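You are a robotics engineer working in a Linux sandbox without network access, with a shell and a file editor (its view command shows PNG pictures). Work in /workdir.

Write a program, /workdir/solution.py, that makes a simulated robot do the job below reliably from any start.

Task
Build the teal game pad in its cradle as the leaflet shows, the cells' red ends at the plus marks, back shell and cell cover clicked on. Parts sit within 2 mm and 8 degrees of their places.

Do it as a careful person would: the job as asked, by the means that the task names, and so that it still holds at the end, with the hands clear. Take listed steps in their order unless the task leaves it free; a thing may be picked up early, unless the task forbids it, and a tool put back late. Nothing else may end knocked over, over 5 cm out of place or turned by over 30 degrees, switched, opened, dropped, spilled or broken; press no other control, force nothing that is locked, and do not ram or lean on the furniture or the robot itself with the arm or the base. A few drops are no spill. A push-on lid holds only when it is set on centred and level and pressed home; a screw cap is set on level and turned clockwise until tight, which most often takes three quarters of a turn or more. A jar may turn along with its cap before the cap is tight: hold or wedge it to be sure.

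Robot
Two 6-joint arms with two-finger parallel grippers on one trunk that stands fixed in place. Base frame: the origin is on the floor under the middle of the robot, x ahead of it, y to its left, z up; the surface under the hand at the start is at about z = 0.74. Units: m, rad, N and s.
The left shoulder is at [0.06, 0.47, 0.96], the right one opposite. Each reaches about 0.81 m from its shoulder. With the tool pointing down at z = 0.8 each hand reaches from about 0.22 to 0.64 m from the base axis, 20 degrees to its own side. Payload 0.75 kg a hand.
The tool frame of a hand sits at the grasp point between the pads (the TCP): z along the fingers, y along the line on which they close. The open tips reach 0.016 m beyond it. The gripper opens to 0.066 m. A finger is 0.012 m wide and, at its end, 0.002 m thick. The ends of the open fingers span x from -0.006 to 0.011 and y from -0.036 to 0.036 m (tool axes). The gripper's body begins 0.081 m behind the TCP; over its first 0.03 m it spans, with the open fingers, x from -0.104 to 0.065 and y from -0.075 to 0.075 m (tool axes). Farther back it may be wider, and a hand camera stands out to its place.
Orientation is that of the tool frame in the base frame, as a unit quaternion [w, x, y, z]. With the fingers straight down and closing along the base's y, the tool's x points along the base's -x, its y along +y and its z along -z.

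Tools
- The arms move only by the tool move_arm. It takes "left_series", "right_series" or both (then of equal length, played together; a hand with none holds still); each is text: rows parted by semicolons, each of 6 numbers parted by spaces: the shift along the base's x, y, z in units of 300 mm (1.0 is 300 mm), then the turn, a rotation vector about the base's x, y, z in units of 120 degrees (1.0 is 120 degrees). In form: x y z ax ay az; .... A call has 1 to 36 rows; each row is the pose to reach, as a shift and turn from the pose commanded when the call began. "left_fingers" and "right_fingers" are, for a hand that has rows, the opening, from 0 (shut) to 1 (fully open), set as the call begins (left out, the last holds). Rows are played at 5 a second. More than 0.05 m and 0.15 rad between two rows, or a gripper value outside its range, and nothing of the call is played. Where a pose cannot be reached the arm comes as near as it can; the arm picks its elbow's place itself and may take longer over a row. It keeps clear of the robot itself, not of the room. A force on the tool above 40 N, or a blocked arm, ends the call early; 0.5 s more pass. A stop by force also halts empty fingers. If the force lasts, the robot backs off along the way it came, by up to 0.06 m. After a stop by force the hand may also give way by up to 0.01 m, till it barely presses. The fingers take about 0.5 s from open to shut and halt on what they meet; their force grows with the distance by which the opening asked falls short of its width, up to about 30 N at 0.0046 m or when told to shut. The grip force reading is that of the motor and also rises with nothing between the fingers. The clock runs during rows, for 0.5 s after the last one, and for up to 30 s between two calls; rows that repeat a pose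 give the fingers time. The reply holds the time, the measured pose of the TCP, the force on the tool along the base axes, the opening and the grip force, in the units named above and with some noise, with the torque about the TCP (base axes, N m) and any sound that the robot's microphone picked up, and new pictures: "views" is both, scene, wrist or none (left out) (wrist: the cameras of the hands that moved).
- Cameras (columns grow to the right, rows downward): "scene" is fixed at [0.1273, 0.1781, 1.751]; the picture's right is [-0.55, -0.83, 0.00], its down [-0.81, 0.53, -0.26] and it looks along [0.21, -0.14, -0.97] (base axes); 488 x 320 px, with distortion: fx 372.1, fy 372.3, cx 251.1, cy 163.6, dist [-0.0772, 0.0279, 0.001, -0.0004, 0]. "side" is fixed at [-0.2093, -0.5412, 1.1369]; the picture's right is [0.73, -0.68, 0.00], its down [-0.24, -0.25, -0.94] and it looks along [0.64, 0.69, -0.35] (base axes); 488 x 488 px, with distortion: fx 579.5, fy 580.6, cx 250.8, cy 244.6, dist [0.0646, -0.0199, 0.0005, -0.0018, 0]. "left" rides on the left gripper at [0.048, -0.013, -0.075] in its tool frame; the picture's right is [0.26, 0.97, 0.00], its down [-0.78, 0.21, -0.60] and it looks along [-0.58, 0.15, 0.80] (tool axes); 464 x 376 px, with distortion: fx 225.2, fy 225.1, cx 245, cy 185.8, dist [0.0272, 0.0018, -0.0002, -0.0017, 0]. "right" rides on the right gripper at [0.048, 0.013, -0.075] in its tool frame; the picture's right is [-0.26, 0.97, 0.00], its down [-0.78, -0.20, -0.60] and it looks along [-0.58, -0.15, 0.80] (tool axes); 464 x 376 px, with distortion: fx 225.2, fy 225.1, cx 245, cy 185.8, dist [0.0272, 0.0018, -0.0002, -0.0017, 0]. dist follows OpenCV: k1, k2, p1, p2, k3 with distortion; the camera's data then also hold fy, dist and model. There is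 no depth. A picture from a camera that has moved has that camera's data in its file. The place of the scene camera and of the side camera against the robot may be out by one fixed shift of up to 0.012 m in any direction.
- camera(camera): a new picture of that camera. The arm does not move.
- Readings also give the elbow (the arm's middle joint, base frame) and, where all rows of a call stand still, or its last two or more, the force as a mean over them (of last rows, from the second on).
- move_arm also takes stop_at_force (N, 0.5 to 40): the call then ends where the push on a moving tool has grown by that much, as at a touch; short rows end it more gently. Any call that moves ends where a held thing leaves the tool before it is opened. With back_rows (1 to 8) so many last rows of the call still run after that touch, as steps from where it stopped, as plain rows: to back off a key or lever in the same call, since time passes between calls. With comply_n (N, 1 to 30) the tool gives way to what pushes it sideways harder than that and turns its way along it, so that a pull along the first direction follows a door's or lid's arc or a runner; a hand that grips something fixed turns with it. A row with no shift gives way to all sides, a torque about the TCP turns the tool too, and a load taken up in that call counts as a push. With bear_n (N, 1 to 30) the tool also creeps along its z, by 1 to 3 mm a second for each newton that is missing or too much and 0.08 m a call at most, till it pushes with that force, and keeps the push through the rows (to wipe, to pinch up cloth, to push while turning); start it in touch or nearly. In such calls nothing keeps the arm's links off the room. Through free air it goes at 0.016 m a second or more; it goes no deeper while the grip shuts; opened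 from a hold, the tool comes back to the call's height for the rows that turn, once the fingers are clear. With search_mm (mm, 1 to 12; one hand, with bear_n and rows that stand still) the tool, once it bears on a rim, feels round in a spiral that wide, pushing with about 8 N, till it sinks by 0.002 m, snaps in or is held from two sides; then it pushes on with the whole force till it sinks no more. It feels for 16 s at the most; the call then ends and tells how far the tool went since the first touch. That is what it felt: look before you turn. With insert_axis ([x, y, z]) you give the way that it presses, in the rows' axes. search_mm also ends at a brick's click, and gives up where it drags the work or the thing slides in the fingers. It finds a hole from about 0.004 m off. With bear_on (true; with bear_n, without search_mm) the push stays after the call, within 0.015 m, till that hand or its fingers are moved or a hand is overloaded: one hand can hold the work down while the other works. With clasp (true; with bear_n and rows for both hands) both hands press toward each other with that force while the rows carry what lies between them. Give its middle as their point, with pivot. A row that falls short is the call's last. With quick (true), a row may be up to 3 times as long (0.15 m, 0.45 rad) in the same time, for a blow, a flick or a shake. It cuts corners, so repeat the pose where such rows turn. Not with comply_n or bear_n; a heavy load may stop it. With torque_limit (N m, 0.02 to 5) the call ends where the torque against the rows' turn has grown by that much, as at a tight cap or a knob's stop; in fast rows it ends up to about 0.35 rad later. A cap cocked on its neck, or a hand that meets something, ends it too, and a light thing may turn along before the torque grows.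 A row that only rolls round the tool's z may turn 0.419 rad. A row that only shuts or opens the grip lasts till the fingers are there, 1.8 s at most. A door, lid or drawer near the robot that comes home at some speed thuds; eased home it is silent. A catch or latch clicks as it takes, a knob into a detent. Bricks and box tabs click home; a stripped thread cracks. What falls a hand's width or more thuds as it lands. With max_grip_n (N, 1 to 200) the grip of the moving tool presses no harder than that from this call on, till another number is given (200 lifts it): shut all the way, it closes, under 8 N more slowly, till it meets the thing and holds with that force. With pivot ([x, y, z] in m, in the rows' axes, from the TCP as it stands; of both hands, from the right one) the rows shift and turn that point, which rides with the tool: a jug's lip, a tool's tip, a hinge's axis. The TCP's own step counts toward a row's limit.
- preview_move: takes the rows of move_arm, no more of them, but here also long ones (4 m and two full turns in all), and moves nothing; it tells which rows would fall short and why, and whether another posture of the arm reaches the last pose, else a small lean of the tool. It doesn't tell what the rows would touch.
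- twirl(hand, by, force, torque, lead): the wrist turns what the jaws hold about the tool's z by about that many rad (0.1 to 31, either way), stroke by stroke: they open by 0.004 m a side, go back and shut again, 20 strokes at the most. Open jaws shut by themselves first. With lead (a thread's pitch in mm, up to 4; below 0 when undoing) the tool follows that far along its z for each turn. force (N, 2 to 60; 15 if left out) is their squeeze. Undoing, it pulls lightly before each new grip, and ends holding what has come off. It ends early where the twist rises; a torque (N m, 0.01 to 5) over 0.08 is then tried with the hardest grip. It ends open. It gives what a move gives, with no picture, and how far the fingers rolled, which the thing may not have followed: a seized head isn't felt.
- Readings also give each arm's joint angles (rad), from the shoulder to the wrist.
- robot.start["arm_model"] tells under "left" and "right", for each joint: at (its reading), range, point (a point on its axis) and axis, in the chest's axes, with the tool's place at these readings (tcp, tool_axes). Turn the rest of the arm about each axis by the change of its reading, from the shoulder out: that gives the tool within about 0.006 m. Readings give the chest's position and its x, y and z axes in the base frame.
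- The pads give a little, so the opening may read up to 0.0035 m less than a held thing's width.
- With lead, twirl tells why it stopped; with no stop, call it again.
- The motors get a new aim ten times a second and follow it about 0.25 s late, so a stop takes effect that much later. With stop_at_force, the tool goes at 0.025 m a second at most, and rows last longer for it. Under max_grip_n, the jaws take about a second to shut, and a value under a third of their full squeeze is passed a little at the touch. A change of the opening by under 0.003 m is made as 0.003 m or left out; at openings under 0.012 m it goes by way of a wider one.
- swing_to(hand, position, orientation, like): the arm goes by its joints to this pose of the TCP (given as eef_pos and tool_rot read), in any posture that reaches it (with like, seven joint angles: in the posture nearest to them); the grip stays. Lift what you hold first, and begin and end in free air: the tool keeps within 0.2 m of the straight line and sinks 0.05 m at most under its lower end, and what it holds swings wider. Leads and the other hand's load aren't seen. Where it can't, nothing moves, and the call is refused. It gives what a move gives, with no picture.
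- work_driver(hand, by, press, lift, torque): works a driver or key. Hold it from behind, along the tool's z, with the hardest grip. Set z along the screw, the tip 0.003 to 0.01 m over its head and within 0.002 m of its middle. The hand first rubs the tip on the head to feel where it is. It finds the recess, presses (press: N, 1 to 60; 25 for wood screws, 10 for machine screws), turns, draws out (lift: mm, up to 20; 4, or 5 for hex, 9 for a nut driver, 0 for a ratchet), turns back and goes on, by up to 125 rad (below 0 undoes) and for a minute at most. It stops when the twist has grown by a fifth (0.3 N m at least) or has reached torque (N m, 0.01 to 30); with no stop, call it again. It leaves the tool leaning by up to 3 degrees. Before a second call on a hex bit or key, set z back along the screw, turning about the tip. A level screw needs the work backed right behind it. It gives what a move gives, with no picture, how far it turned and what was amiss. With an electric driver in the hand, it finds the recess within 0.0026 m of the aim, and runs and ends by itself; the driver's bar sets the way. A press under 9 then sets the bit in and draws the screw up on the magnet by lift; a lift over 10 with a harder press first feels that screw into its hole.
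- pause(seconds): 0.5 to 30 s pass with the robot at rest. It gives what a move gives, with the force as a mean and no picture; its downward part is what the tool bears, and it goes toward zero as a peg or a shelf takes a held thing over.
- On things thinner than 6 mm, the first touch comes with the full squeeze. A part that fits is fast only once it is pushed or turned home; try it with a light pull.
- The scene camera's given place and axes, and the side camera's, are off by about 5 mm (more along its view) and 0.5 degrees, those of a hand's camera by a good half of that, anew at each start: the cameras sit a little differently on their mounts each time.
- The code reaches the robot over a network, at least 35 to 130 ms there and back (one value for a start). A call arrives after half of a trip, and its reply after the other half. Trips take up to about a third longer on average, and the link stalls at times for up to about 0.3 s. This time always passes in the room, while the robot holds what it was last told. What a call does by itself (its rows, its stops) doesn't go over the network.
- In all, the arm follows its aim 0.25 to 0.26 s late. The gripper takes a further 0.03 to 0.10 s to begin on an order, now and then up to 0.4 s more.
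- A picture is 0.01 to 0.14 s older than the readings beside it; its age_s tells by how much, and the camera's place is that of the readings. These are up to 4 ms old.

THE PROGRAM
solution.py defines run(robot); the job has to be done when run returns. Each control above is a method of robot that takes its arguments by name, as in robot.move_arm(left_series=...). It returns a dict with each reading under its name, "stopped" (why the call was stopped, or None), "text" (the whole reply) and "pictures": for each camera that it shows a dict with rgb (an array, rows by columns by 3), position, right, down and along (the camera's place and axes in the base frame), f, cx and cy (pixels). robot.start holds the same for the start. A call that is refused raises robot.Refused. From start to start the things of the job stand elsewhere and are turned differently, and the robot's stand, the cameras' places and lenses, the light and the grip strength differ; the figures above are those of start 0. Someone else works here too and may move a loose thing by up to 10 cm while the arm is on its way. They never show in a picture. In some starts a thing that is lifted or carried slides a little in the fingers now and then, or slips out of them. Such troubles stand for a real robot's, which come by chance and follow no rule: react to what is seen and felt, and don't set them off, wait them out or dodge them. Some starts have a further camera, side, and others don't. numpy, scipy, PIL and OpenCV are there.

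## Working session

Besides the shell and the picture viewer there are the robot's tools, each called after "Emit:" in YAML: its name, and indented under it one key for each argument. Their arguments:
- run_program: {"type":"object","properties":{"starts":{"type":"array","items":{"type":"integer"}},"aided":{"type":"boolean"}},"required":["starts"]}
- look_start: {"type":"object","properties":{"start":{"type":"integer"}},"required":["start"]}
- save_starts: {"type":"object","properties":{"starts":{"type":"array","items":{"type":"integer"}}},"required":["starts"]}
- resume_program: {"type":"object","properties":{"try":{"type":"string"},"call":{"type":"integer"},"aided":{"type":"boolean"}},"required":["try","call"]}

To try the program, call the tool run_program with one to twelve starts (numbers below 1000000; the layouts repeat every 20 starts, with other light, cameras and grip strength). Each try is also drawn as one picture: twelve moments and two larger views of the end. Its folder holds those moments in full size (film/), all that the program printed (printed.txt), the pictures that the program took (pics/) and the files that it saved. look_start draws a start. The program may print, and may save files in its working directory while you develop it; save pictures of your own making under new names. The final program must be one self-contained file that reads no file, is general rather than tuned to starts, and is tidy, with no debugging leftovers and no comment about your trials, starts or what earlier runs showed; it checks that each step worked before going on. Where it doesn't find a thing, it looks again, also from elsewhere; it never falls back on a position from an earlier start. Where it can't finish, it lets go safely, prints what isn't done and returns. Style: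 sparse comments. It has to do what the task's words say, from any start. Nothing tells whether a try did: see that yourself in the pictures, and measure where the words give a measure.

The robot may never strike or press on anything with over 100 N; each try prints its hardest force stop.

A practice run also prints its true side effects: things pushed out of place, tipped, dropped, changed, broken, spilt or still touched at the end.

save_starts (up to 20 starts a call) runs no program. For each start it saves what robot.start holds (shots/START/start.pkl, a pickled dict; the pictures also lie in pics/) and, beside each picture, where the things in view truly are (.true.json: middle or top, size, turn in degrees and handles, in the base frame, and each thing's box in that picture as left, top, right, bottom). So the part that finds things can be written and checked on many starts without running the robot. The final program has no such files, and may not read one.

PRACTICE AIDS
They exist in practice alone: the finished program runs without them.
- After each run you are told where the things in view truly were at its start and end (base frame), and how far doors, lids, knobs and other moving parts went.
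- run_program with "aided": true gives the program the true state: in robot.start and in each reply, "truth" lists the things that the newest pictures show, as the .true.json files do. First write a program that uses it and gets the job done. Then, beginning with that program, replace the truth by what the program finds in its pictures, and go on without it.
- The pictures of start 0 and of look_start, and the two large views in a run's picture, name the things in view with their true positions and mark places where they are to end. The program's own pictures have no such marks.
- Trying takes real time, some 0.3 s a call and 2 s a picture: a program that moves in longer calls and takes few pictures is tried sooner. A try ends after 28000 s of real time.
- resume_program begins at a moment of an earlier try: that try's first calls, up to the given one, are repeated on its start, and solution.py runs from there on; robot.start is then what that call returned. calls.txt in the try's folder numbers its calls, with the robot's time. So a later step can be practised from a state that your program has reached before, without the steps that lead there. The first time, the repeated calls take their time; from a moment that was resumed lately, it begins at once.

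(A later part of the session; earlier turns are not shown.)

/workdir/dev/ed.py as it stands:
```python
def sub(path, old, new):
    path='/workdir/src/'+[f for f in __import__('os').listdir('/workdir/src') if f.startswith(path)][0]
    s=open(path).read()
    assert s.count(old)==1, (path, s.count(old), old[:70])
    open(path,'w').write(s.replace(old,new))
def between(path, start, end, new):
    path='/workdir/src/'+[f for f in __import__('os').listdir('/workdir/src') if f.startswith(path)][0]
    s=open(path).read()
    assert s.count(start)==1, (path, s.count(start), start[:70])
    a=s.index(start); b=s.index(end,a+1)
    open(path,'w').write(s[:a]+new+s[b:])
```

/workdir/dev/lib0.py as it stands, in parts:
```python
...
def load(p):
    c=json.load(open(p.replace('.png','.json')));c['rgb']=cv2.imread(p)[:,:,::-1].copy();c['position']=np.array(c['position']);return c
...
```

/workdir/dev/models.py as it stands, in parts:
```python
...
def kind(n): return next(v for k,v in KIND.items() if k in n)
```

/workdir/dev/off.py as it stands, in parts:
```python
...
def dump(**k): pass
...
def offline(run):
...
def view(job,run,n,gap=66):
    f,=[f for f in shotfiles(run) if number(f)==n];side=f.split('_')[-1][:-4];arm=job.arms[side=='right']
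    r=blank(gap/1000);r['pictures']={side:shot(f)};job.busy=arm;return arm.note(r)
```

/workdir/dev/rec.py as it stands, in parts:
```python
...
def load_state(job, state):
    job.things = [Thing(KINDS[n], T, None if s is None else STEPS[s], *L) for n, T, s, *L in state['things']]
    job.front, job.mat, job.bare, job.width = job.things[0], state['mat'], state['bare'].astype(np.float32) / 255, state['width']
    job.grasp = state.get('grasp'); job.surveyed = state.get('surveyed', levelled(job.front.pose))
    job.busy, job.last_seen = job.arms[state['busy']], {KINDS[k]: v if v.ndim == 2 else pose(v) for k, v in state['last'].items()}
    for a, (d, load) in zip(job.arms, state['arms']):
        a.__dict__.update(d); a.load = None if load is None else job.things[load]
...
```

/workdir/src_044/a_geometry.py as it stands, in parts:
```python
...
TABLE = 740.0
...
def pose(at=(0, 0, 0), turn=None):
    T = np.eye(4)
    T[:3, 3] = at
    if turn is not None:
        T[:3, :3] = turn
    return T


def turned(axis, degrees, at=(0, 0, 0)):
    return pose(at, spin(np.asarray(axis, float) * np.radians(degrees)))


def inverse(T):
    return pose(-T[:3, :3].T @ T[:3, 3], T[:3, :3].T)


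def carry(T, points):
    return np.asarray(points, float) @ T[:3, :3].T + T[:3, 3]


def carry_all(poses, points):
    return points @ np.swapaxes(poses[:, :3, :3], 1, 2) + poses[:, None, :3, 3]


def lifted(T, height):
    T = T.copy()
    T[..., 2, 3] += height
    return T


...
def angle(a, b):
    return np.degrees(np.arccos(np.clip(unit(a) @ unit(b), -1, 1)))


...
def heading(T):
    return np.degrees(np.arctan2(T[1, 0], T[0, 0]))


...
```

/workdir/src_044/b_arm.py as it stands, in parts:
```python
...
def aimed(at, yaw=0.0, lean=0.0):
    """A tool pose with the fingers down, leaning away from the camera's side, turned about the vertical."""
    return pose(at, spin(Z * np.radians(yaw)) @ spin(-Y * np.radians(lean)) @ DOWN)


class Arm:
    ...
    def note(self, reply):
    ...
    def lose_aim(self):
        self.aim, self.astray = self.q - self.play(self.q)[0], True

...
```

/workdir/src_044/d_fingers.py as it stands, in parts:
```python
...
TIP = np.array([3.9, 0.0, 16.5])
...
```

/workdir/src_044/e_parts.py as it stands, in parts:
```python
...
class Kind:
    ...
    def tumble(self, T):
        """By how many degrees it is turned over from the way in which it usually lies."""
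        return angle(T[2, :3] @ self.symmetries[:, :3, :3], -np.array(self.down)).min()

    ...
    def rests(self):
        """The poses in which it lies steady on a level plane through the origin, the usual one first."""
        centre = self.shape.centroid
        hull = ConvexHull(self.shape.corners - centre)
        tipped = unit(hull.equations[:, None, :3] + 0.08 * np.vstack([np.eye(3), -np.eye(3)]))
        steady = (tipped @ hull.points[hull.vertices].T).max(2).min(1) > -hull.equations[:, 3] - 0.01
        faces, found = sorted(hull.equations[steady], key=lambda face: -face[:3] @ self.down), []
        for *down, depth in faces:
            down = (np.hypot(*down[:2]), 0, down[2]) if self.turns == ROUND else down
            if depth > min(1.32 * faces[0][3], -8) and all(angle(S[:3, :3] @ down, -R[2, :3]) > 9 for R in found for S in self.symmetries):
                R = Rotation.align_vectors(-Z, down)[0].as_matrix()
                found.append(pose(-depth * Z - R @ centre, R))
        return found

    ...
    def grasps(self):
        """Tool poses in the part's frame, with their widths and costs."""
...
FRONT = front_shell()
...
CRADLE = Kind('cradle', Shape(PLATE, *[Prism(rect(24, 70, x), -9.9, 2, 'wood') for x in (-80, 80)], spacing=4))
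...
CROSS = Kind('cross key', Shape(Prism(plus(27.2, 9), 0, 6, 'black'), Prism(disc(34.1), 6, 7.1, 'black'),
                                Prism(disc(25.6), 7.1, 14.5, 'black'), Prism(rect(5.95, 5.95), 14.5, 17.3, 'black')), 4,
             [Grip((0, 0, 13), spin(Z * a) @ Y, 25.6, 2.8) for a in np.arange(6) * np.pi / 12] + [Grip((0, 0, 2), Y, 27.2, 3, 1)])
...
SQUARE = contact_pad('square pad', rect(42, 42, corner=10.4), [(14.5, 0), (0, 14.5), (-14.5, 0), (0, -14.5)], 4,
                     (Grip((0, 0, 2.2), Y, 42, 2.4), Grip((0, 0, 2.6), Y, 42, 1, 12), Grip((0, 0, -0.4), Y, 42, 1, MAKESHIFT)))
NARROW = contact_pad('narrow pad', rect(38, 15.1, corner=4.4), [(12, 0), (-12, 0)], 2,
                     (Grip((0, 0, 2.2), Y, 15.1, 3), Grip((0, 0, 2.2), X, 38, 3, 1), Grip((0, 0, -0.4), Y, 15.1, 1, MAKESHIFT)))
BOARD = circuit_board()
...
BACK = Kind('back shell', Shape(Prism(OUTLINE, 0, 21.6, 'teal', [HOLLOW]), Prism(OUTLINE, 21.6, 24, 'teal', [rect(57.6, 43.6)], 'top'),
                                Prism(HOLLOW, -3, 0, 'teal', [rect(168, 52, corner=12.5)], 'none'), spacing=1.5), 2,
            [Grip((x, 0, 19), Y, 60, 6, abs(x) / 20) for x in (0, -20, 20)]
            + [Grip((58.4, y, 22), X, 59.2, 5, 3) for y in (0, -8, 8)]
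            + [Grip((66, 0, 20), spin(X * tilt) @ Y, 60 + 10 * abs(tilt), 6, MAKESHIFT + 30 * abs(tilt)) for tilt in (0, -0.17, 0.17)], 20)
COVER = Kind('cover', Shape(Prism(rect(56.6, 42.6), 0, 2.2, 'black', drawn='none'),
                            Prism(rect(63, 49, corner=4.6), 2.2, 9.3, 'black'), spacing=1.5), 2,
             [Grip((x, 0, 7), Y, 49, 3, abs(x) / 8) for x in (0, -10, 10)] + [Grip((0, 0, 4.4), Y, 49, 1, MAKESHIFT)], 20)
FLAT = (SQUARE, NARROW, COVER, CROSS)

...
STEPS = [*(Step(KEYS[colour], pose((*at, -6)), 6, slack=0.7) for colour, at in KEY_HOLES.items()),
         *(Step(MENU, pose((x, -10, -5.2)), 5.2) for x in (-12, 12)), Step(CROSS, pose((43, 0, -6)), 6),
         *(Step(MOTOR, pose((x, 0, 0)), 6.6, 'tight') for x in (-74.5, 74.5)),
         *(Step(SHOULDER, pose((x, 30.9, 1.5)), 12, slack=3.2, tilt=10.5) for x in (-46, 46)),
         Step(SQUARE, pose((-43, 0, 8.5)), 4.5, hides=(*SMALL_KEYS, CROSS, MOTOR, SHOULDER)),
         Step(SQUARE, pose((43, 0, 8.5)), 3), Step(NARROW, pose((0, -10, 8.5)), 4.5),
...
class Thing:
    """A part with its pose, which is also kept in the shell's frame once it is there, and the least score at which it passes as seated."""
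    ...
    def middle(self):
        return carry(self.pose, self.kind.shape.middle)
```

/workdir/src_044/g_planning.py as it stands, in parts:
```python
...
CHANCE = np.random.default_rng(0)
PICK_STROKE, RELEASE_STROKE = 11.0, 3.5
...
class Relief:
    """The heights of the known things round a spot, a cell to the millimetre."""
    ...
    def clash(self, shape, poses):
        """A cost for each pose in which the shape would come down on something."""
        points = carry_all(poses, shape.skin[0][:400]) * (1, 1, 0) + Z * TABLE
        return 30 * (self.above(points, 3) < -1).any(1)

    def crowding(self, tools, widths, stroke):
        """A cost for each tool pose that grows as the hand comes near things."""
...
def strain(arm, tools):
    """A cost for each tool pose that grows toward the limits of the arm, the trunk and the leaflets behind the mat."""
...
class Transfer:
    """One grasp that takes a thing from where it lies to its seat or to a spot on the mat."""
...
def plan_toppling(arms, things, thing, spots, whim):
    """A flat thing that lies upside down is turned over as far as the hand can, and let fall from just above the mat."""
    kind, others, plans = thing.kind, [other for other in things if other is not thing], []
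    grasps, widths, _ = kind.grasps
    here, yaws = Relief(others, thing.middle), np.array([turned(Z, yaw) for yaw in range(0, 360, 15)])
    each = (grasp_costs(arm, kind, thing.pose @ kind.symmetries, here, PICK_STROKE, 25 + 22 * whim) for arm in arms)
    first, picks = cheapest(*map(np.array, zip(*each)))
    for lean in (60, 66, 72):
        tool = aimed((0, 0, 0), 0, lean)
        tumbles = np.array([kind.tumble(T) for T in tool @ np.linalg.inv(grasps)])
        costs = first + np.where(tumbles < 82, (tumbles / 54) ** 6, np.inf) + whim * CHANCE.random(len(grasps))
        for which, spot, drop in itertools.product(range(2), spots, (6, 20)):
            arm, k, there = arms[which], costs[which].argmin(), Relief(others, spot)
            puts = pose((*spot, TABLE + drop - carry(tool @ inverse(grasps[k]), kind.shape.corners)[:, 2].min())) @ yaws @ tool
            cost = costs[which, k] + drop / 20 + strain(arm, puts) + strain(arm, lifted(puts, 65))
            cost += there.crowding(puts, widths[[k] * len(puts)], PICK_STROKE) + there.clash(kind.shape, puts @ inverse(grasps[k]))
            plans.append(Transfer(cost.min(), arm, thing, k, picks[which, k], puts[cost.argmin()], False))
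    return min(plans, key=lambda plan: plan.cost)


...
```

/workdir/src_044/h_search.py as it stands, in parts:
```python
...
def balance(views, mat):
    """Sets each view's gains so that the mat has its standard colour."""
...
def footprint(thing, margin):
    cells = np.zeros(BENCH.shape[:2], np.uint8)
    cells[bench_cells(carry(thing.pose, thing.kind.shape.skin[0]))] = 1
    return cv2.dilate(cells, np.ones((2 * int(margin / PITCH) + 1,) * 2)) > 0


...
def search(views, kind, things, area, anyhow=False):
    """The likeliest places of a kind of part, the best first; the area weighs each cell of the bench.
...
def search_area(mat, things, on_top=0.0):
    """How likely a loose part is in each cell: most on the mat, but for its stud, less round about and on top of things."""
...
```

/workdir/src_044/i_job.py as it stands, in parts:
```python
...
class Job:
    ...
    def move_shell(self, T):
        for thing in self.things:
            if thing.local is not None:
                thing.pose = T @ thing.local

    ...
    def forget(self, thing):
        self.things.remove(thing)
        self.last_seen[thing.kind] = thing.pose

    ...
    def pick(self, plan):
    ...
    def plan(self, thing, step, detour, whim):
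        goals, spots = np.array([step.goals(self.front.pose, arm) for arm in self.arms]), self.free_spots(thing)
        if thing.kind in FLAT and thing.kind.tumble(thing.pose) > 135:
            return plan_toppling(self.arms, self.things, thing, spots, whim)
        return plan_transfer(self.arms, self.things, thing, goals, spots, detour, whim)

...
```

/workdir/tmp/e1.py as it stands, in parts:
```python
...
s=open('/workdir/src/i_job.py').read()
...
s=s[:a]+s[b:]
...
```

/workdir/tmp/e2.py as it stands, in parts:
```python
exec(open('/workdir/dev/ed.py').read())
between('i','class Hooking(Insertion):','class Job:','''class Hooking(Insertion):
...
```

View /workdir/sheet.png

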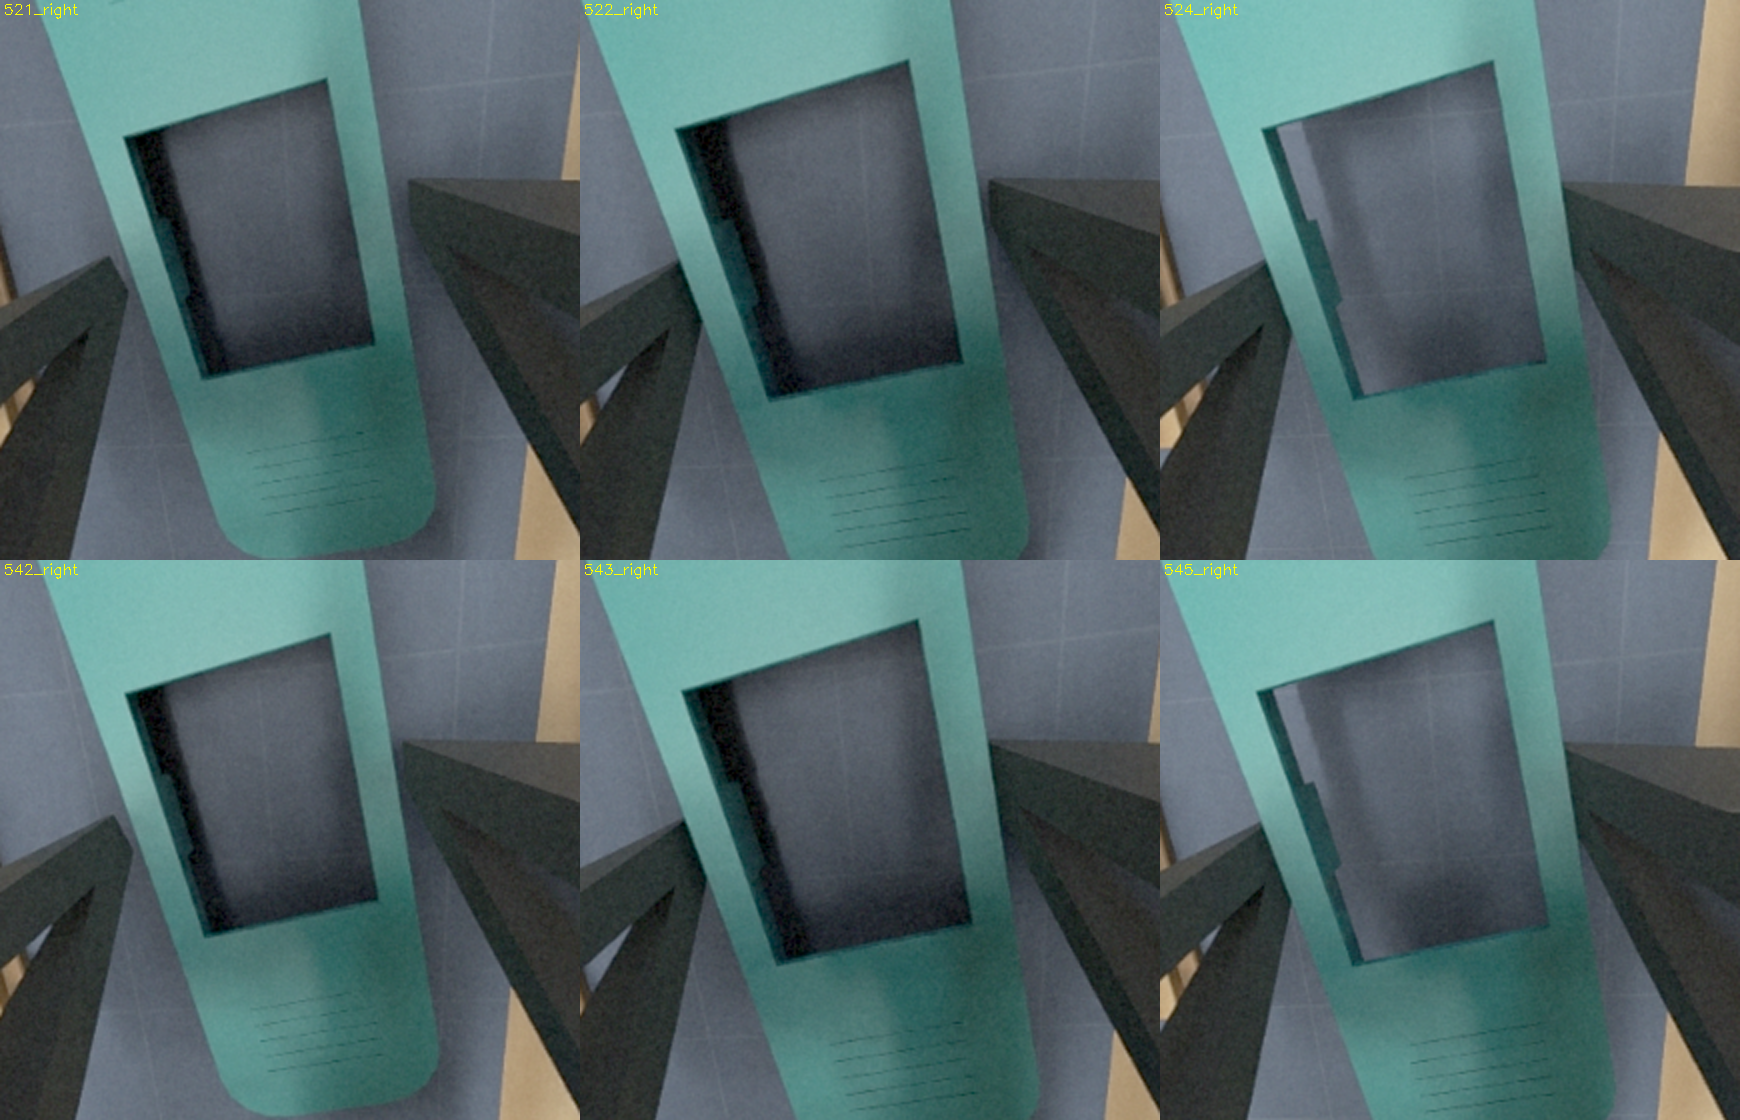

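```bash
cd /workdir && for d in runs/0[2-4]*_start*; do n=$(basename $d); case $n in 041*|043*) continue;; esac; grep -h "left the tool\|left the fingers\|slid in" $d/printed.txt 2>/dev/null | sed "s/^/$n /" | sed -e 's/; the commanded.*//' -e 's/the \(left\|right\) arm stopped: stopped//' ; done | cut -c1-150
```

```text
020_start104 cross key:  in row 4 (right hand): the held thing left the tool
020_start409 square pad:  in row 4 (left hand): the held thing left the tool
021_start43 motor: the motor slid in the fingers
021_start44 shoulder key: the shoulder key slid in the fingers
021_start45 shoulder key: the shoulder key slid in the fingers
021_start45 shoulder key: the shoulder key slid in the fingers
022_start48 menu key: the menu key slid in the fingers
022_start48 menu key: the menu key slid in the fingers
022_start48 motor: the motor slid in the fingers
024_start55 square pad: the square pad slid in the fingers
024_start58 square pad: the square pad slid in the fingers
024_start73 shoulder key: the shoulder key slid in the fingers
027_start65 shoulder key: the shoulder key slid in the fingers
028_start66 pink key: the pink key slid in the fingers
028_start66 back shell:  in row 12 (right hand): the held thing left the tool
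028_start93 cross key: the cross key slid in the fingers
029_start72 back shell:  in row 5 (right hand): the held thing left the tool
029_start75 back shell:  in row 7 (left hand): the held thing left the tool
029_start94 cross key: the cross key slid in the fingers
030_start76 menu key: the menu key slid in the fingers
030_start79 shoulder key: the shoulder key slid in the fingers
030_start79 square pad:  in row 20 (right hand): the held thing left the tool
037_start83 shoulder key: the shoulder key slid in the fingers
037_start86 orange key:  in row 33 (right hand): the held thing left the tool
037_start87 board: the board slid in the fingers
037_start88 purple key: the purple key slid in the fingers
038_start83 motor: the motor slid in the fingers
040_start89 motor: the motor slid in the fingers
040_start90 purple key:  in row 5 (right hand): the held thing left the tool
040_start90 square pad:  in row 9 (left hand): the held thing left the tool
040_start92 square pad:  in row 36 (right hand): the held thing left the tool
040_start95 square pad:  in row 23 (left hand): the held thing left the tool
040_start96 motor: the motor slid in the fingers
040_start96 shoulder key: the shoulder key slid in the fingers
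040_start96 white key: the white key slid in the fingers
042_start602 orange key:  in row 17 (right hand): the held thing left the tool
042_start98 square pad:  in row 8 (right hand): the held thing left the tool
044_start603 square pad:  in row 36 (right hand): the held thing left the tool
044_start606 back shell:  in row 1 (right hand): the held thing left the tool
044_start606 back shell:  in row 11 (right hand): the held thing left the tool
044_start607 back shell:  in row 7 (right hand): the held thing left the tool
044_start608 back shell:  in row 9 (right hand): the held thing left the tool
```

```bash
cd /workdir && cat dev/rec.py && cat build.sh && cat dev/x14.py
```

```text
import os, pickle, time
_T0 = time.time()
_CALLS = [0]
def trace(*a):
    with open('trace.txt', 'a') as f:
        with np.printoptions(precision=2, suppress=True, linewidth=200):
            print(f'[{_CALLS[0]}]', *[round(float(x), 2) if isinstance(x, (float, np.floating)) else x for x in a], file=f)
def dump(**k):
    with open('log.pkl', 'ab') as f: pickle.dump(dict(call=_CALLS[0], **k), f)
def record(arm, path, free):
    dump(what='follow', side=arm.side, path=np.array(path), free=free, q=arm.q, aim=arm.aim, seen=arm.picture is not None, errors=arm.errors.copy(), force=arm.force)
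def slim(r):
    r = {k: v for k, v in r.items() if k not in ('text',)}
    if r.get('pictures'): r['pictures'] = {n: {k: v for k, v in p.items() if k != 'rgb'} for n, p in r['pictures'].items()}
    return r
class Recorder:
    def __init__(self, robot):
        self.robot, self.start, self.Refused = robot, robot.start, robot.Refused
        dump(what='start', reply=slim(robot.start))
    def __getattr__(self, name):
        def call(**k):
            r = getattr(self.robot, name)(**k); _CALLS[0] += 1
            dump(what='call', name=name, args=k, reply=slim(r))
            extra = {k: v for k, v in r.items() if v and not k.startswith(('left_', 'right_', 'chest', 'clock', 'text', 'pictures', 'truth', 'stops so')) and 'joints allow' not in k}
            if extra: trace(extra)
            return r
        return call
def shown(sighting, thing, why=''):
    dump(what='sight', side=sighting.picture.arm.side, kind=thing.kind.name, camera=sighting.camera, pose=sighting.pose, support=sighting.support, count=sighting.count, why=why, mount=sighting.picture.arm.mount, gap=sighting.picture.gap)

KINDS = {k.name: k for k in [*KEYS.values(), MENU, CROSS, MOTOR, SHOULDER, SQUARE, NARROW, BOARD, CELL, BACK, COVER, FRONT, CRADLE]}
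_ARM = ('mount', 'errors', 'encoder_bias', 'drift_doubt', 'opening', 'hold', 'aim', 'astray', 'mat', 'q')
def checkpoint(job):
    state = dict(clock=job.busy.reply['clock'], busy=job.arms.index(job.busy), mat=job.mat, bare=(job.bare * 255).astype(np.uint8), width=job.width, grasp=job.grasp, surveyed=job.surveyed,
                 things=[(t.kind.name, t.pose, STEPS.index(t.step) if t.step else None, t.local, t.sure) for t in job.things],
                 last={k.name: v for k, v in job.last_seen.items()},
                 arms=[({k: getattr(a, k) for k in _ARM}, job.things.index(a.load) if a.load else None) for a in job.arms])
    os.makedirs('states', exist_ok=True)
    with open(f'states/{_CALLS[0]}.pkl', 'wb') as f: pickle.dump(state, f)
def load_state(job, state):
    job.things = [Thing(KINDS[n], T, None if s is None else STEPS[s], *L) for n, T, s, *L in state['things']]
    job.front, job.mat, job.bare, job.width = job.things[0], state['mat'], state['bare'].astype(np.float32) / 255, state['width']
    job.grasp = state.get('grasp'); job.surveyed = state.get('surveyed', levelled(job.front.pose))
    job.busy, job.last_seen = job.arms[state['busy']], {KINDS[k]: v if v.ndim == 2 else pose(v) for k, v in state['last'].items()}
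    for a, (d, load) in zip(job.arms, state['arms']):
        a.__dict__.update(d); a.load = None if load is None else job.things[load]
def restore(job):
    if job.robot.start['clock'] < 1: return False
    import glob
    s = os.getcwd().split('_start')[-1].split('_')[0]
    for f in sorted(glob.glob(f'../*_start{s}*/states/*.pkl'), reverse=True):
        state = pickle.load(open(f, 'rb'))
        if abs(state['clock'] - job.robot.start['clock']) < 0.02:
            load_state(job, state); _CALLS[0] = int(os.path.basename(f)[:-4]); trace('restored', f); return True
    raise SystemExit('no state')
def skip_steps():
    n = int(os.getcwd().split('_start')[-1].split('_')[0])
    todo = {1: STEPS[4:], 2: STEPS[14:], 3: STEPS[7:11] + STEPS[14:], 4: STEPS[9:11] + STEPS[14:], 5: STEPS[9:11]}.get(n // 100, STEPS)
    Job.open_steps = lambda self: [step for step in todo if not any(thing.step is step for thing in self.things)]
def told(plan):
    trace('STEP', plan.thing.kind.name, plan.arm.side, plan.cost, 'seat' if plan.seats else 'relay', 'lean', angle(plan.pick[:3, 2], -Z), angle(plan.put[:3, 2], -Z), plan.thing.middle, 'width', plan.width, plan.thing.sure, 'at', carry(plan.grasp, TIP))
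#!/bin/bash
cd /workdir; cat src/*.py dev/rec.py "$@" > solution.py; python -c "import ast;ast.parse(open('solution.py').read())"

NAMES = {'square pad': 'square', 'narrow pad': 'narrow', 'board': 'board', 'cell': 'pad cell', 'back shell': 'back', 'cover': 'cover', 'motor': 'motor'}
def truths(job, kind):
    word = NAMES.get(kind.name, kind.name.split()[0])
    return [([round(1000 * x) for x in t['centre']], t.get('tilt'), t.get('yaw')) for a in job.arms if a is job.busy for t in a.reply.get('truth') or [] if word in t['name'] and 'centre' in t]
def skip_steps():
    n = int(os.getcwd().split('_start')[-1].split('_')[0]); rng = np.random.default_rng(n)
    flips = {STEPS[11 + n % 2], STEPS[13], STEPS[18]} | ({STEPS[6]} if n % 2 else set())
    seek, advance, open0 = Job.seek, Job.advance, Job.open_steps
    Job.open_steps = lambda self: open0(self) if time.time() - _T0 < 6000 else []
    def seek2(self, kind, setbacks):
        t = seek(self, kind, setbacks)
        trace('FOUND', kind.name, t.middle, 'tumble', kind.tumble(t.pose), 'truth', truths(self, kind))
        return t
    def advance2(self, step, setbacks):
        loose = [t for t in self.things if t.kind is step.kind and not t.step and t.sure and not covered(t, self.things)]
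        if step not in flips or not loose: return advance(self, step, setbacks)
        flips.remove(step); kind = step.kind
        kind.tumble = lambda T: 180 - Kind.tumble(kind, T)
        try:
            plan = plan_toppling(self.arms, self.things, loose[0], self.free_spots(loose[0]), 0)
            trace('FLIP'); told(plan)
            if np.isfinite(plan.cost) and self.pick(plan): self.relay(plan)
        finally:
            del kind.tumble
    Job.seek, Job.advance = seek2, advance2
```

```bash
cd /workdir && ./build.sh && cat dev/eng.py | head -20 && cat > dev/t128.py <<'EOF'
exec(open('/workdir/dev/off.py').read())
import time,sys
for run in sys.argv[1:]:
    t0=time.time();job=offline(run)
    print(run,time.time()-t0,job.front.pose[:3,3],[(t.kind.name,t.middle.round(),round(float(heading(t.pose)))) for t in job.things if t.kind in (BACK,COVER)])
print(BACK.shape.centroid,BACK.shape.middle,BACK.shape.radius,[r[2] for r in BACK.rests])
EOF
(timeout 560 python dev/t128.py 044_start606 > tmp/o606.txt 2>&1 &) ; timeout 560 python dev/t128.py 044_start607; sleep 5; cat tmp/o606.txt; sed -n 455,500p runs/044_start606/calls.txt | tr '\n' ';'
```

```text
import sys,glob,pickle,json,time
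for _f in sorted(glob.glob('/workdir/src/*.py')):
    exec(compile(open(_f).read(),_f,'exec'))
def trace(*a): pass
def record(*a): pass
def shown(*a): pass
np.set_printoptions(precision=2,suppress=True,linewidth=200)
def getviews(run):
    out=[]
    for l in pickle.load(open(f'/workdir/runs/{run}/log.pkl','rb')):
        if l['tag']=='view':
            p=Picture(l['r']['pictures'][l['side']]);p.side=l['side'];p.r=l['r'];p.cmd=l['cmd'];p.run=run;p.gap=l['r'][l['side']+'_finger_gap']*1000;out.append(p)
    return out
def loadpic(path):
    c=json.load(open(path.replace('.png','.json')));c['rgb']=cv2.imread(path)[:,:,::-1].copy();return Picture(c)
def draw(p,items,s=3,box=None,gam=0.7,col=(0,0,255),rot=True):
    im=(255*(p.rgb[:,:,::-1]/255.)**gam).astype(np.uint8)
    x0,y0,x1,y1=[int(v) for v in box] if box is not None else (0,0,*p.size)
    M=np.array([[s,0,-s*x0+(s-1)/2],[0,s,-s*y0+(s-1)/2]],float)
    im=cv2.warpAffine(im,M,(int((x1-x0)*s),int((y1-y0)*s)),flags=cv2.INTER_CUBIC)
next /workdir/runs/044_start607/pics/073_left.png
044_start607 41.43931436538696 [470.33   3.94 755.11] [('back shell', array([597.,  -4., 753.]), 85), ('cover', array([350., 279., 744.]), 6)]
[-0.01 -0.   15.33] [ 0.   0.  10.5] 93.94812398339842 [array([0., 0., 1., 3.]), array([-0.,  0., -1., 24.])]
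next /workdir/runs/044_start606/pics/068_right.png
044_start606 38.99036455154419 [377.26  -0.62 755.17] [('back shell', array([495., -33., 753.]), 100), ('cover', array([268., 198., 746.]), 55)]
[-0.01 -0.   15.33] [ 0.   0.  10.5] 93.94812398339842 [array([0., 0., 1., 3.]), array([-0.,  0., -1., 24.])]
455 1198.4 s move_arm;456 1203.8 s move_arm;457 1210.9 s move_arm;458 1215.4 s move_arm;459 1222.0 s move_arm;460 1225.6 s move_arm;461 1230.6 s move_arm;462 1235.1 s move_arm;463 1239.3 s move_arm;464 1245.6 s move_arm;465 1249.2 s move_arm;466 1250.9 s move_arm;467 1252.5 s move_arm;468 1255.1 s move_arm;469 1257.1 s move_arm;470 1258.7 s move_arm;471 1260.4 s move_arm;472 1262.2 s move_arm;473 1263.1 s move_arm;474 1264.9 s move_arm;475 1267.1 s move_arm;476 1270.7 s move_arm;477 1271.5 s swing_to;478 1276.0 s move_arm;479 1279.0 s move_arm;480 1281.6 s move_arm;481 1286.8 s move_arm;482 1288.9 s move_arm;483 1290.1 s move_arm;484 1292.9 s move_arm;485 1295.5 s move_arm;486 1296.5 s move_arm;487 1298.4 s move_arm;488 1301.0 s move_arm;489 1303.0 s move_arm;490 1304.5 s move_arm;491 1308.0 s move_arm;492 1309.8 s move_arm;493 1310.7 s move_arm;494 1312.5 s move_arm;495 1314.7 s move_arm;496 1318.8 s move_arm;497 1319.7 s swing_to;498 1323.0 s move_arm;499 1328.1 s move_arm;500 1333.0 s move_arm;
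```

```bash
cd /workdir && cat > dev/t129.py <<'EOF'
exec(open('/workdir/dev/off.py').read())
import inspect
src=open('/workdir/src/e_parts.py').read()
for ratio in ('1.32','1.7'):
    g=dict(globals());exec(src.replace('1.32 * faces',ratio+' * faces'),g)
    print(ratio,{k.name:len(k.rests) for k in {s.kind for s in g['STEPS']}})
def built(job,upto):
    for step in STEPS[:upto]:
        t=next(t for t in job.things if t.kind is step.kind and not t.step)
        if step.kind not in (BOARD,SQUARE,NARROW): job.bare[footprint(t,12)]=1
        t.step,t.local,t.sure=step,step.seat,True
    job.move_shell(job.surveyed)
run='044_start606';job=offline(run);built(job,17)
back,=[t for t in job.things if t.kind is BACK];job.bare[footprint(back,12)]=1;job.things.remove(back)
views=[view(job,run,n) for n in (562,563,564,565,566,567,568)];balance(views,job.mat)
area=search_area(job.mat,[t for t in job.things if t.local is None],0.9)
f=search(views,BACK,job.things,area,True)
for x in f[:3]: print(x.score,x.thing.middle,BACK.tumble(x.thing.pose),heading(x.thing.pose))
pickle.dump(f[0].thing.pose,open('tmp/back606.pkl','wb'))
EOF
python dev/t129.py
```

```text
1.32 {'cross key': 2, 'purple key': 4, 'motor': 3, 'shoulder key': 5, 'cell': 1, 'back shell': 2, 'square pad': 2, 'narrow pad': 3, 'white key': 4, 'pink key': 4, 'orange key': 4, 'menu key': 5, 'cover': 2, 'board': 1}
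1.7 {'back shell': 3, 'purple key': 4, 'orange key': 4, 'pink key': 4, 'shoulder key': 5, 'square pad': 2, 'board': 1, 'cover': 2, 'cross key': 2, 'cell': 1, 'narrow pad': 3, 'motor': 3, 'menu key': 5, 'white key': 4}
0.7290366607428629 [473.06  -2.51 754.29] 179.5559006812537 -87.94748962455348
0.2967999328012601 [631.25 119.98 773.73] 7.936325872970716 80.93404966527066
```

```bash
cd /workdir && cat > /tmp/e3.py <<'EOF'
exec(open('dev/ed.py').read())
sub('e','1.32 * faces','1.7 * faces')
sub('e','FLAT = (SQUARE, NARROW, COVER, CROSS)','FLAT = (SQUARE, NARROW, COVER, CROSS, BACK)')
between('g','    for lean in (60, 66, 72):','    return min(plans','''    for lean in (60, 66, 72):
        tool = aimed((0, 0, 0), 0, lean)
        held = tool @ np.linalg.inv(grasps)
        tumbles, hangs = np.array([kind.tumble(T) for T in held]), -carry_all(held, kind.shape.corners)[..., 2].min(1)
        costs = first + np.where(tumbles < 82, (tumbles / 54) ** 6, np.inf) - hangs / 15 + whim * CHANCE.random(len(grasps))
        for which, spot, drop in itertools.product(range(2), spots, (6, 20)):
            arm, k, there = arms[which], costs[which].argmin(), Relief(others, spot)
            puts = pose((*spot, TABLE + drop + hangs[k])) @ yaws @ tool
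            cost = costs[which, k] + drop / 20 + strain(arm, puts) + strain(arm, lifted(puts, 65))
            cost += there.crowding(puts, widths[[k] * len(puts)], PICK_STROKE) + there.clash(kind.shape, puts @ inverse(grasps[k]))
            plans.append(Transfer(cost.min(), arm, thing, k, picks[which, k], puts[cost.argmin()], False))
''')
EOF
python /tmp/e3.py; cat > dev/t130.py <<'EOF'
exec(open('/workdir/dev/off.py').read())
def built(job,upto):
    for step in STEPS[:upto]:
        t=next(t for t in job.things if t.kind is step.kind and not t.step)
        if step.kind not in (BOARD,SQUARE,NARROW): job.bare[footprint(t,12)]=1
        t.step,t.local,t.sure=step,step.seat,True
    job.move_shell(job.surveyed)
def say(p,tag=''):
    K=p.thing.kind
    print(tag,p.arm.side,'%.1f'%p.cost,'seat' if p.seats else 'relay','lean %.0f %.0f'%(angle(p.pick[:3,2],-Z),angle(p.put[:3,2],-Z)),'at',carry(p.grasp,TIP),'w',p.width,'put',p.put[:3,3].round(),'tumble %.0f'%K.tumble(p.put@inverse(p.grasp)),flush=True)
if __name__=='__main__':
  for run in ('044_start606','044_start607'):
    job=offline(run);built(job,17)
    back,=[t for t in job.things if t.kind is BACK];job.bare[footprint(back,12)]=1
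    say(job.plan(back,STEPS[17],3,0),'upright')
    home=back.pose
    if '606' in run:
        back.pose=pickle.load(open('tmp/back606.pkl','rb'))
        for w in (0,0.5,1.5): say(job.plan(back,STEPS[17],3,w),'real')
    for x,y,yaw in ((0,0,0),(-20,0,0),(-10,-60,30),(-100,-190,70),(-120,180,120),(-220,0,0)):
        for rest in BACK.rests[1:]:
            back.pose=pose((*(home[:2,3]+(x,y)),TABLE))@turned(Z,heading(home)+yaw)@rest
            t0=time.time();p=job.plan(back,STEPS[17],3,0);say(p,f'{x,y,yaw} {BACK.tumble(back.pose):.0f} {time.time()-t0:.0f}s')
EOF
timeout 560 python dev/t130.py
```

```text
upright right 1.7 seat lean 18 18 at [-1.85  0.   13.29] w 60.0 put [377.  -8. 793.] tumble 0
real left -2.3 relay lean 36 72 at [65.65  0.   20.49] w 60.0 put [ 282. -188.  907.] tumble 72
real left -1.9 relay lean 36 72 at [65.65  0.   20.49] w 60.0 put [ 282. -188.  907.] tumble 72
real left -1.3 relay lean 36 72 at [65.65  0.   20.49] w 60.0 put [ 282. -188.  907.] tumble 72
(0, 0, 0) 90 14s right 12.1 relay lean 36 44 at [58.4   3.95 19.06] w 59.2 put [ 353. -146.  776.] tumble 10
(0, 0, 0) 180 1s left -1.5 relay lean 36 72 at [65.65  0.   20.49] w 60.0 put [ 282. -188.  907.] tumble 72
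(-20, 0, 0) 90 14s right 11.7 relay lean 42 38 at [58.4  -4.28 18.65] w 59.2 put [ 390. -181.  782.] tumble 10
(-20, 0, 0) 180 1s right -1.8 relay lean 36 72 at [65.65  0.   20.49] w 60.0 put [ 466. -194.  907.] tumble 72
(-10, -60, 30) 90 14s right 13.2 relay lean 30 50 at [58.4  -4.33 19.5 ] w 59.2 put [ 359. -150.  774.] tumble 10
(-10, -60, 30) 180 1s right 6.8 relay lean 36 72 at [-20.35   0.    19.49] w 60.0 put [ 466. -194.  825.] tumble 72
(-100, -190, 70) 90 14s right 11.6 relay lean 36 44 at [58.4  -2.83 19.94] w 59.2 put [ 364. -152.  781.] tumble 10
(-100, -190, 70) 180 1s right 0.5 relay lean 36 72 at [-19.65   0.    19.49] w 60.0 put [ 466. -194.  863.] tumble 72
(-120, 180, 120) 90 14s left 13.5 relay lean 30 50 at [58.4   3.67 19.5 ] w 59.2 put [ 357. -148.  781.] tumble 10
(-120, 180, 120) 180 1s left -1.6 relay lean 36 72 at [65.65  0.   20.49] w 60.0 put [ 282. -188.  907.] tumble 72
(-220, 0, 0) 90 15s right 16.0 relay lean 0 0 at [58.4 11.5 22. ] w 59.2 put [ 363. -152.  775.] tumble 90
(-220, 0, 0) 180 1s right -1.6 relay lean 36 72 at [65.65  0.   20.49] w 60.0 put [ 466. -194.  907.] tumble 72Traceback (most recent call last):
  File "/workdir/dev/t130.py", line 13, in <module>
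    job=offline(run);built(job,17)
                     ~~~~~^^^^^^^^
  File "/workdir/dev/t130.py", line 4, in built
    t=next(t for t in job.things if t.kind is step.kind and not t.step)
StopIteration
```

```bash
cd /workdir && grep -h "   gap" runs/02[89]*/trace.txt runs/030*/trace.txt runs/043*/trace.txt | awk '{w=$4; d=$4-$3; if (d>-3 && d<6) {n[w]++; s[w]+=d; f[w]+=$5; if(!(w in mx)||d>mx[w])mx[w]=d}} END {for (w in n) printf "%s n=%d give=%.2f max=%.2f force=%.1f\n", w,n[w],s[w]/n[w],mx[w],f[w]/n[w]}' | sort -n; for r in 028_start66 029_start72 029_start75; do grep -n -B14 "left the tool" runs/$r/trace.txt | cut -c1-200 | grep -v "base\|see"; echo; done
```

```text
6.9 n=3 give=0.70 max=0.70 force=32.2
7.35 n=54 give=1.33 max=1.45 force=32.7
10.9 n=145 give=1.63 max=1.90 force=32.7
11.3 n=14 give=1.14 max=1.40 force=32.5
13.6 n=41 give=1.09 max=1.30 force=32.7
14.15 n=41 give=1.38 max=1.65 force=32.6
15.1 n=21 give=0.30 max=0.50 force=9.3
25.6 n=26 give=1.26 max=2.40 force=32.7
27.2 n=2 give=-1.05 max=0.60 force=32.2
31.7 n=58 give=0.92 max=1.00 force=32.8
37.6 n=2 give=0.85 max=0.90 force=31.8
38.0 n=6 give=0.50 max=0.60 force=8.8
42 n=54 give=0.37 max=0.70 force=9.1
49 n=29 give=0.90 max=1.10 force=18.2
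56.2 n=24 give=1.40 max=1.50 force=32.8
59.2 n=9 give=0.93 max=1.10 force=18.9
60.0 n=19 give=0.59 max=0.80 force=17.9
787-[557]  CHECK motor 0.69 [-0.06 -0.19 -0.14  0.08 -0.57 -0.01] [0.68, 0.73, 0.64, 0.75]
788-[557]  CHECK motor 0.7 [-0.47 -0.07  1.72 -0.71 -1.87 -0.04] [0.69, 0.71, 0.7, 0.75]
789-[557] STEP back shell right 1.61 seat lean 18.03 17.93 [495.14 -34.36 755.25] width 60.0 True at [-1.85  0.   13.29]
794-[562]    miss [ 2.    0.92 -2.39 -0.01  0.   -0.01]
799-[567]    gap 59.4 60.0 17.9 miss [-1.25 -0.52  0.99 -0.11  0.05  0.02]
800-[568]    held 0.71 376 [-0.02 -0.22  0.1   0.49 -0.06  0.24]
801:[569] {'stopped': 'stopped in row 12 (right hand): the held thing left the tool; the commanded pose is now the measured one', 'stopped in row 12 (right hand)': 'the held thing left the tool; the c
802:[569] stopped stopped in row 12 (right hand): the held thing left the tool; the commanded pose is now the measured one []
803:[569] SETBACK the right arm stopped: stopped in row 12 (right hand): the held thing left the tool; the commanded pose is now the measured one

748-[561]  CHECK board 0.75 [ 0.32  0.85 -0.59  0.26 -0.29 -0.07] [0.64, 0.81, 0.75, 0.78, 0.75]
749-[561]  CHECK motor 0.73 [-0.19 -0.41 -0.59 -1.07 -0.76  0.01] [0.73, 0.74, 0.75, 0.75]
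750-[561]  CHECK motor 0.73 [-0.35 -0.46  0.45  0.21 -0.97  0.01] [0.5, 0.9, 0.73, 0.74, 0.82]
751-[561] STEP back shell right 17.5 relay lean 35.97 36.0 [634.51 -14.93 755.17] width 59.2 True at [58.4  -5.94 19.17]
756-[567]    gap 58.3 59.2 18.4 miss [ 1.11 -1.41  0.8   0.17 -0.04 -0.27]
757:[568] {'stopped': 'stopped in row 5 (right hand): the held thing left the tool; the commanded pose is now the measured one', 'stopped in row 5 (right hand)': 'the held thing left the tool; the com
758:[568] stopped stopped in row 5 (right hand): the held thing left the tool; the commanded pose is now the measured one []
759:[568] SETBACK the right arm stopped: stopped in row 5 (right hand): the held thing left the tool; the commanded pose is now the measured one

743-[539]  CHECK board 0.72 [-0.59 -0.23 -0.62  0.49 -0.33 -0.29] [0.74, 0.77, 0.71, 0.7, 0.73]
744-[539]  CHECK motor 0.68 [-0.19 -0.02  0.83  1.56  0.54 -0.02] [0.66, 0.72, 0.76, 0.73, 0.62]
745-[539]  CHECK motor 0.71 [-0.12 -0.55  0.27 -0.2  -1.2   0.03] [0.58, 0.5, 0.74, 0.73, 0.8]
746-[539] STEP back shell left 1.85 seat lean 18.07 18.59 [548.26 105.14 754.53] width 60.0 True at [-1.85  0.   13.29]
751-[544]    gap 59.4 60.0 17.4 miss [-1.19  1.68  1.09 -0.19 -0.12 -0.16]
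752-[545]    held 0.58 376 [-0.04  0.66 -0.36 -0.95 -0.96  0.07]
753:[546] {'stopped': 'stopped in row 7 (left hand): the held thing left the tool; the commanded pose is now the measured one', 'stopped in row 7 (left hand)': 'the held thing left the tool; the comma
754:[546] stopped stopped in row 7 (left hand): the held thing left the tool; the commanded pose is now the measured one []
755:[546] SETBACK the left arm stopped: stopped in row 7 (left hand): the held thing left the tool; the commanded pose is now the measured one
```

```bash
cd /workdir && cat > dev/x15.py <<'EOF'

def restore(job):
    if job.robot.start['clock'] < 1: return False
    n = os.getcwd().split('_start')[-1].split('_')[0]
    state = pickle.load(open(f'/workdir/tmp/044_start{n}.pkl', 'rb'))
    load_state(job, state)
    for arm in job.arms:
        arm.note(job.robot.start); arm.lose_aim()
    job.things = [t for t in job.things if t.kind in (FRONT, CRADLE, BACK, COVER) or job.bare.__setitem__(footprint(t, 12), 1 if t.kind not in (SQUARE, NARROW) else 0)]
    job.things += [Thing(s.kind, job.surveyed @ s.seat, s, s.seat) for s in STEPS[:17]]
    STEPS[17].hides = ()
    if job.robot.start['clock'] > 1300 and n == '606':
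        back, = [t for t in job.things if t.kind is BACK]
        job.bare[footprint(back, 12)] = 1
        job.forget(back)
    return True
def skip_steps(): pass
EOF
python - <<'EOF'
exec(open('dev/ed.py').read())
sub('e',"for tilt in (0, -0.17, 0.17)], 20)","for tilt in (0, -0.17, 0.17)])")
EOF
./build.sh dev/x15.py
```

```text
(no output)
```

Emit:
resume_program:
  try: "044_start606"
  call: 511

```text
start 606: the program ran to its end; ended at 1449 s after 39 calls; force stops 0; side effects: none; picture: runs/045_start606/film.png
truly, at the start (base frame, m): orange round key middle [0.422, -0.152, 0.747], turned 145.0 degrees; purple round key middle [0.45, 0.078, 0.747], turned -12.0 degrees; white round key middle [0.372, -0.145, 0.747], turned -45.0 degrees; pink round key middle [0.2, 0.021, 0.747], turned 91.0 degrees; cross key middle [0.41, -0.201, 0.749], turned -11.0 degrees; menu key middle [0.226, -0.242, 0.747], turned -143.0 degrees; menu key middle [0.228, -0.325, 0.747], turned -57.0 degrees; shoulder key middle [0.283, -0.037, 0.747], turned -165.0 degrees; rumble motor middle [0.261, -0.221, 0.752], turned 52.0 degrees; shoulder key middle [0.299, -0.285, 0.747], turned -89.0 degrees; rumble motor middle [0.314, -0.181, 0.752], turned -169.0 degrees; square contact pad middle [0.363, 0.267, 0.756], turned -90.0 degrees; square contact pad middle [0.363, 0.201, 0.756], turned -90.0 degrees; narrow contact pad middle [0.363, 0.149, 0.756], turned 0.0 degrees; circuit board middle [0.468, 0.166, 0.757], turned 83.0 degrees; pad cell middle [0.229, 0.068, 0.747], turned -56.0 degrees
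truly, at the end (base frame, m): orange round key middle [0.389, 0.038, 0.756], turned 40.0 degrees; purple round key middle [0.374, 0.023, 0.756], turned 48.0 degrees; white round key middle [0.36, 0.038, 0.756], turned 150.0 degrees; pink round key middle [0.375, 0.052, 0.756], turned 1.0 degrees; cross key middle [0.374, -0.048, 0.758], turned -90.0 degrees; menu key middle [0.365, 0.007, 0.757], turned 90.0 degrees; menu key middle [0.365, -0.017, 0.757], turned 90.0 degrees; shoulder key middle [0.406, 0.041, 0.764], turned -90.0 degrees; rumble motor middle [0.374, -0.08, 0.767], turned -35.0 degrees; shoulder key middle [0.406, -0.051, 0.764], turned -90.0 degrees; rumble motor middle [0.375, 0.069, 0.767], turned 117.0 degrees; square contact pad middle [0.374, -0.048, 0.766], turned 0.0 degrees; square contact pad middle [0.374, 0.038, 0.766], turned 179.0 degrees; narrow contact pad middle [0.365, -0.005, 0.766], turned 91.0 degrees; circuit board middle [0.374, -0.006, 0.774], turned -89.0 degrees; pad cell middle [0.362, -0.006, 0.779], turned -90.0 degrees
back shell: the right arm stopped: out of reach
back shell: the right arm stopped: out of reach
back shell: the right arm stopped: out of reach
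back shell: the right arm stopped: out of reach
back shell: the right arm stopped: out of reach
back shell: the right arm stopped: out of reach
back shell: the right arm stopped: out of reach
back shell: the right arm stopped: out of reach
back shell: the right arm stopped: out of reach
Not done: back shell, cover
real 1094 cpu 1 sim 1441.2 MB 148
```

```bash
cd /workdir && cut -c1-420 runs/045_start606/trace.txt | head -20; python - <<'EOF'
import pickle,numpy as np
np.set_printoptions(precision=3,suppress=True,linewidth=200)
f=open('/workdir/runs/045_start606/log.pkl','rb')
try:
    while True:
        l=pickle.load(f)
        if l['what'] in('call','start') and l['call']<10:
            r=l['reply'];print(l['call'],l.get('name'),r['right_eef_pos'],r['right_joint angles'],r['left_eef_pos'],r['stopped'],[k[:12] for k in l.get('args',{})])
except EOFError: pass
EOF
```

```text
[3] {'right hand out of reach, approached as far as the arm can': "row 4 (row 4: the arm would meet the robot's body; short by 0.029 m and 0.035 rad)"}
[3] stopped None ["row 4 (row 4: the arm would meet the robot's body; short by 0.029 m and 0.035 rad)"]
[3] SETBACK the right arm stopped: out of reach
[6] {'right hand out of reach, approached as far as the arm can': "row 4 (row 4: the arm would meet the robot's body; short by 0.034 m and 0.035 rad)"}
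[6] stopped None ["row 4 (row 4: the arm would meet the robot's body; short by 0.034 m and 0.035 rad)"]
[6] SETBACK the right arm stopped: out of reach
[9] {'right hand out of reach, approached as far as the arm can': "row 4 (row 4: the arm would meet the robot's body; short by 0.033 m and 0.035 rad)"}
[9] stopped None ["row 4 (row 4: the arm would meet the robot's body; short by 0.033 m and 0.035 rad)"]
[9] SETBACK the right arm stopped: out of reach
[12] {'right hand out of reach, approached as far as the arm can': "row 4 (row 4: the arm would meet the robot's body; short by 0.032 m and 0.035 rad)"}
[12] stopped None ["row 4 (row 4: the arm would meet the robot's body; short by 0.032 m and 0.035 rad)"]
[12] SETBACK the right arm stopped: out of reach
[15] {'right hand out of reach, approached as far as the arm can': "row 4 (row 4: the arm would meet the robot's body; short by 0.032 m and 0.035 rad)"}
[15] stopped None ["row 4 (row 4: the arm would meet the robot's body; short by 0.032 m and 0.035 rad)"]
[15] SETBACK the right arm stopped: out of reach
[18] {'right hand out of reach, approached as far as the arm can': "row 4 (row 4: the arm would meet the robot's body; short by 0.036 m and 0.052 rad)"}
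[18] stopped None ["row 4 (row 4: the arm would meet the robot's body; short by 0.036 m and 0.052 rad)"]
[18] SETBACK the right arm stopped: out of reach
[21] {'right hand out of reach, approached as far as the arm can': "row 4 (row 4: the arm would meet the robot's body; short by 0.034 m and 0.052 rad)"}
[21] stopped None ["row 4 (row 4: the arm would meet the robot's body; short by 0.034 m and 0.052 rad)"]
0 None [0.2726, -0.3388, 0.9634] [0.616, -0.286, 0.0, 2.206, -0.082, 1.25, 0.597] [0.484, 0.0136, 0.8232] None []
1 move_arm [0.3839, -0.3233, 1.0984] [0.522, -0.168, 0.0, 1.658, -0.173, 1.417, 0.546] [0.4841, 0.0139, 0.8235] None ['views', 'right_series']
2 swing_to [0.2746, -0.3399, 0.9556] [0.611, -0.26, 0.0, 2.208, -0.087, 1.239, 0.59] [0.4842, 0.014, 0.8237] None ['hand', 'position', 'orientation', 'like']
3 move_arm [0.1872, -0.3473, 0.8569] [0.735, -0.194, 0.0, 2.552, 0.037, 0.965, 0.604] [0.484, 0.014, 0.8238] None ['views', 'right_series']
4 move_arm [0.3928, -0.2586, 1.0259] [0.611, 0.01, 0.0, 1.686, -0.094, 1.278, 0.559] [0.4845, 0.0142, 0.8245] None ['views', 'right_series']
5 swing_to [0.2746, -0.3391, 0.9551] [0.613, -0.258, 0.0, 2.21, -0.087, 1.236, 0.597] [0.4846, 0.0142, 0.8247] None ['hand', 'position', 'orientation', 'like']
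6 move_arm [0.1911, -0.3464, 0.8556] [0.73, -0.178, 0.0, 2.541, 0.03, 0.958, 0.607] [0.4847, 0.0143, 0.825] None ['views', 'right_series']
7 move_arm [0.3939, -0.2566, 1.0308] [0.613, 0.014, 0.0, 1.663, -0.089, 1.295, 0.562] [0.4848, 0.0141, 0.8258] None ['views', 'right_series']
8 swing_to [0.2751, -0.3397, 0.9549] [0.611, -0.257, 0.0, 2.208, -0.087, 1.237, 0.595] [0.4848, 0.0141, 0.8261] None ['hand', 'position', 'orientation', 'like']
9 move_arm [0.1904, -0.345, 0.8561] [0.731, -0.178, 0.0, 2.539, 0.037, 0.96, 0.604] [0.4849, 0.0141, 0.8263] None ['views', 'right_series']
```

```bash
cd /workdir && sed -i 's/        arm.note(job.robot.start); arm.lose_aim()/        arm.encoder_bias = np.zeros(6); arm.note(job.robot.start); arm.lose_aim()/' dev/x15.py && ./build.sh dev/x15.py
```

```text
(no output)
```

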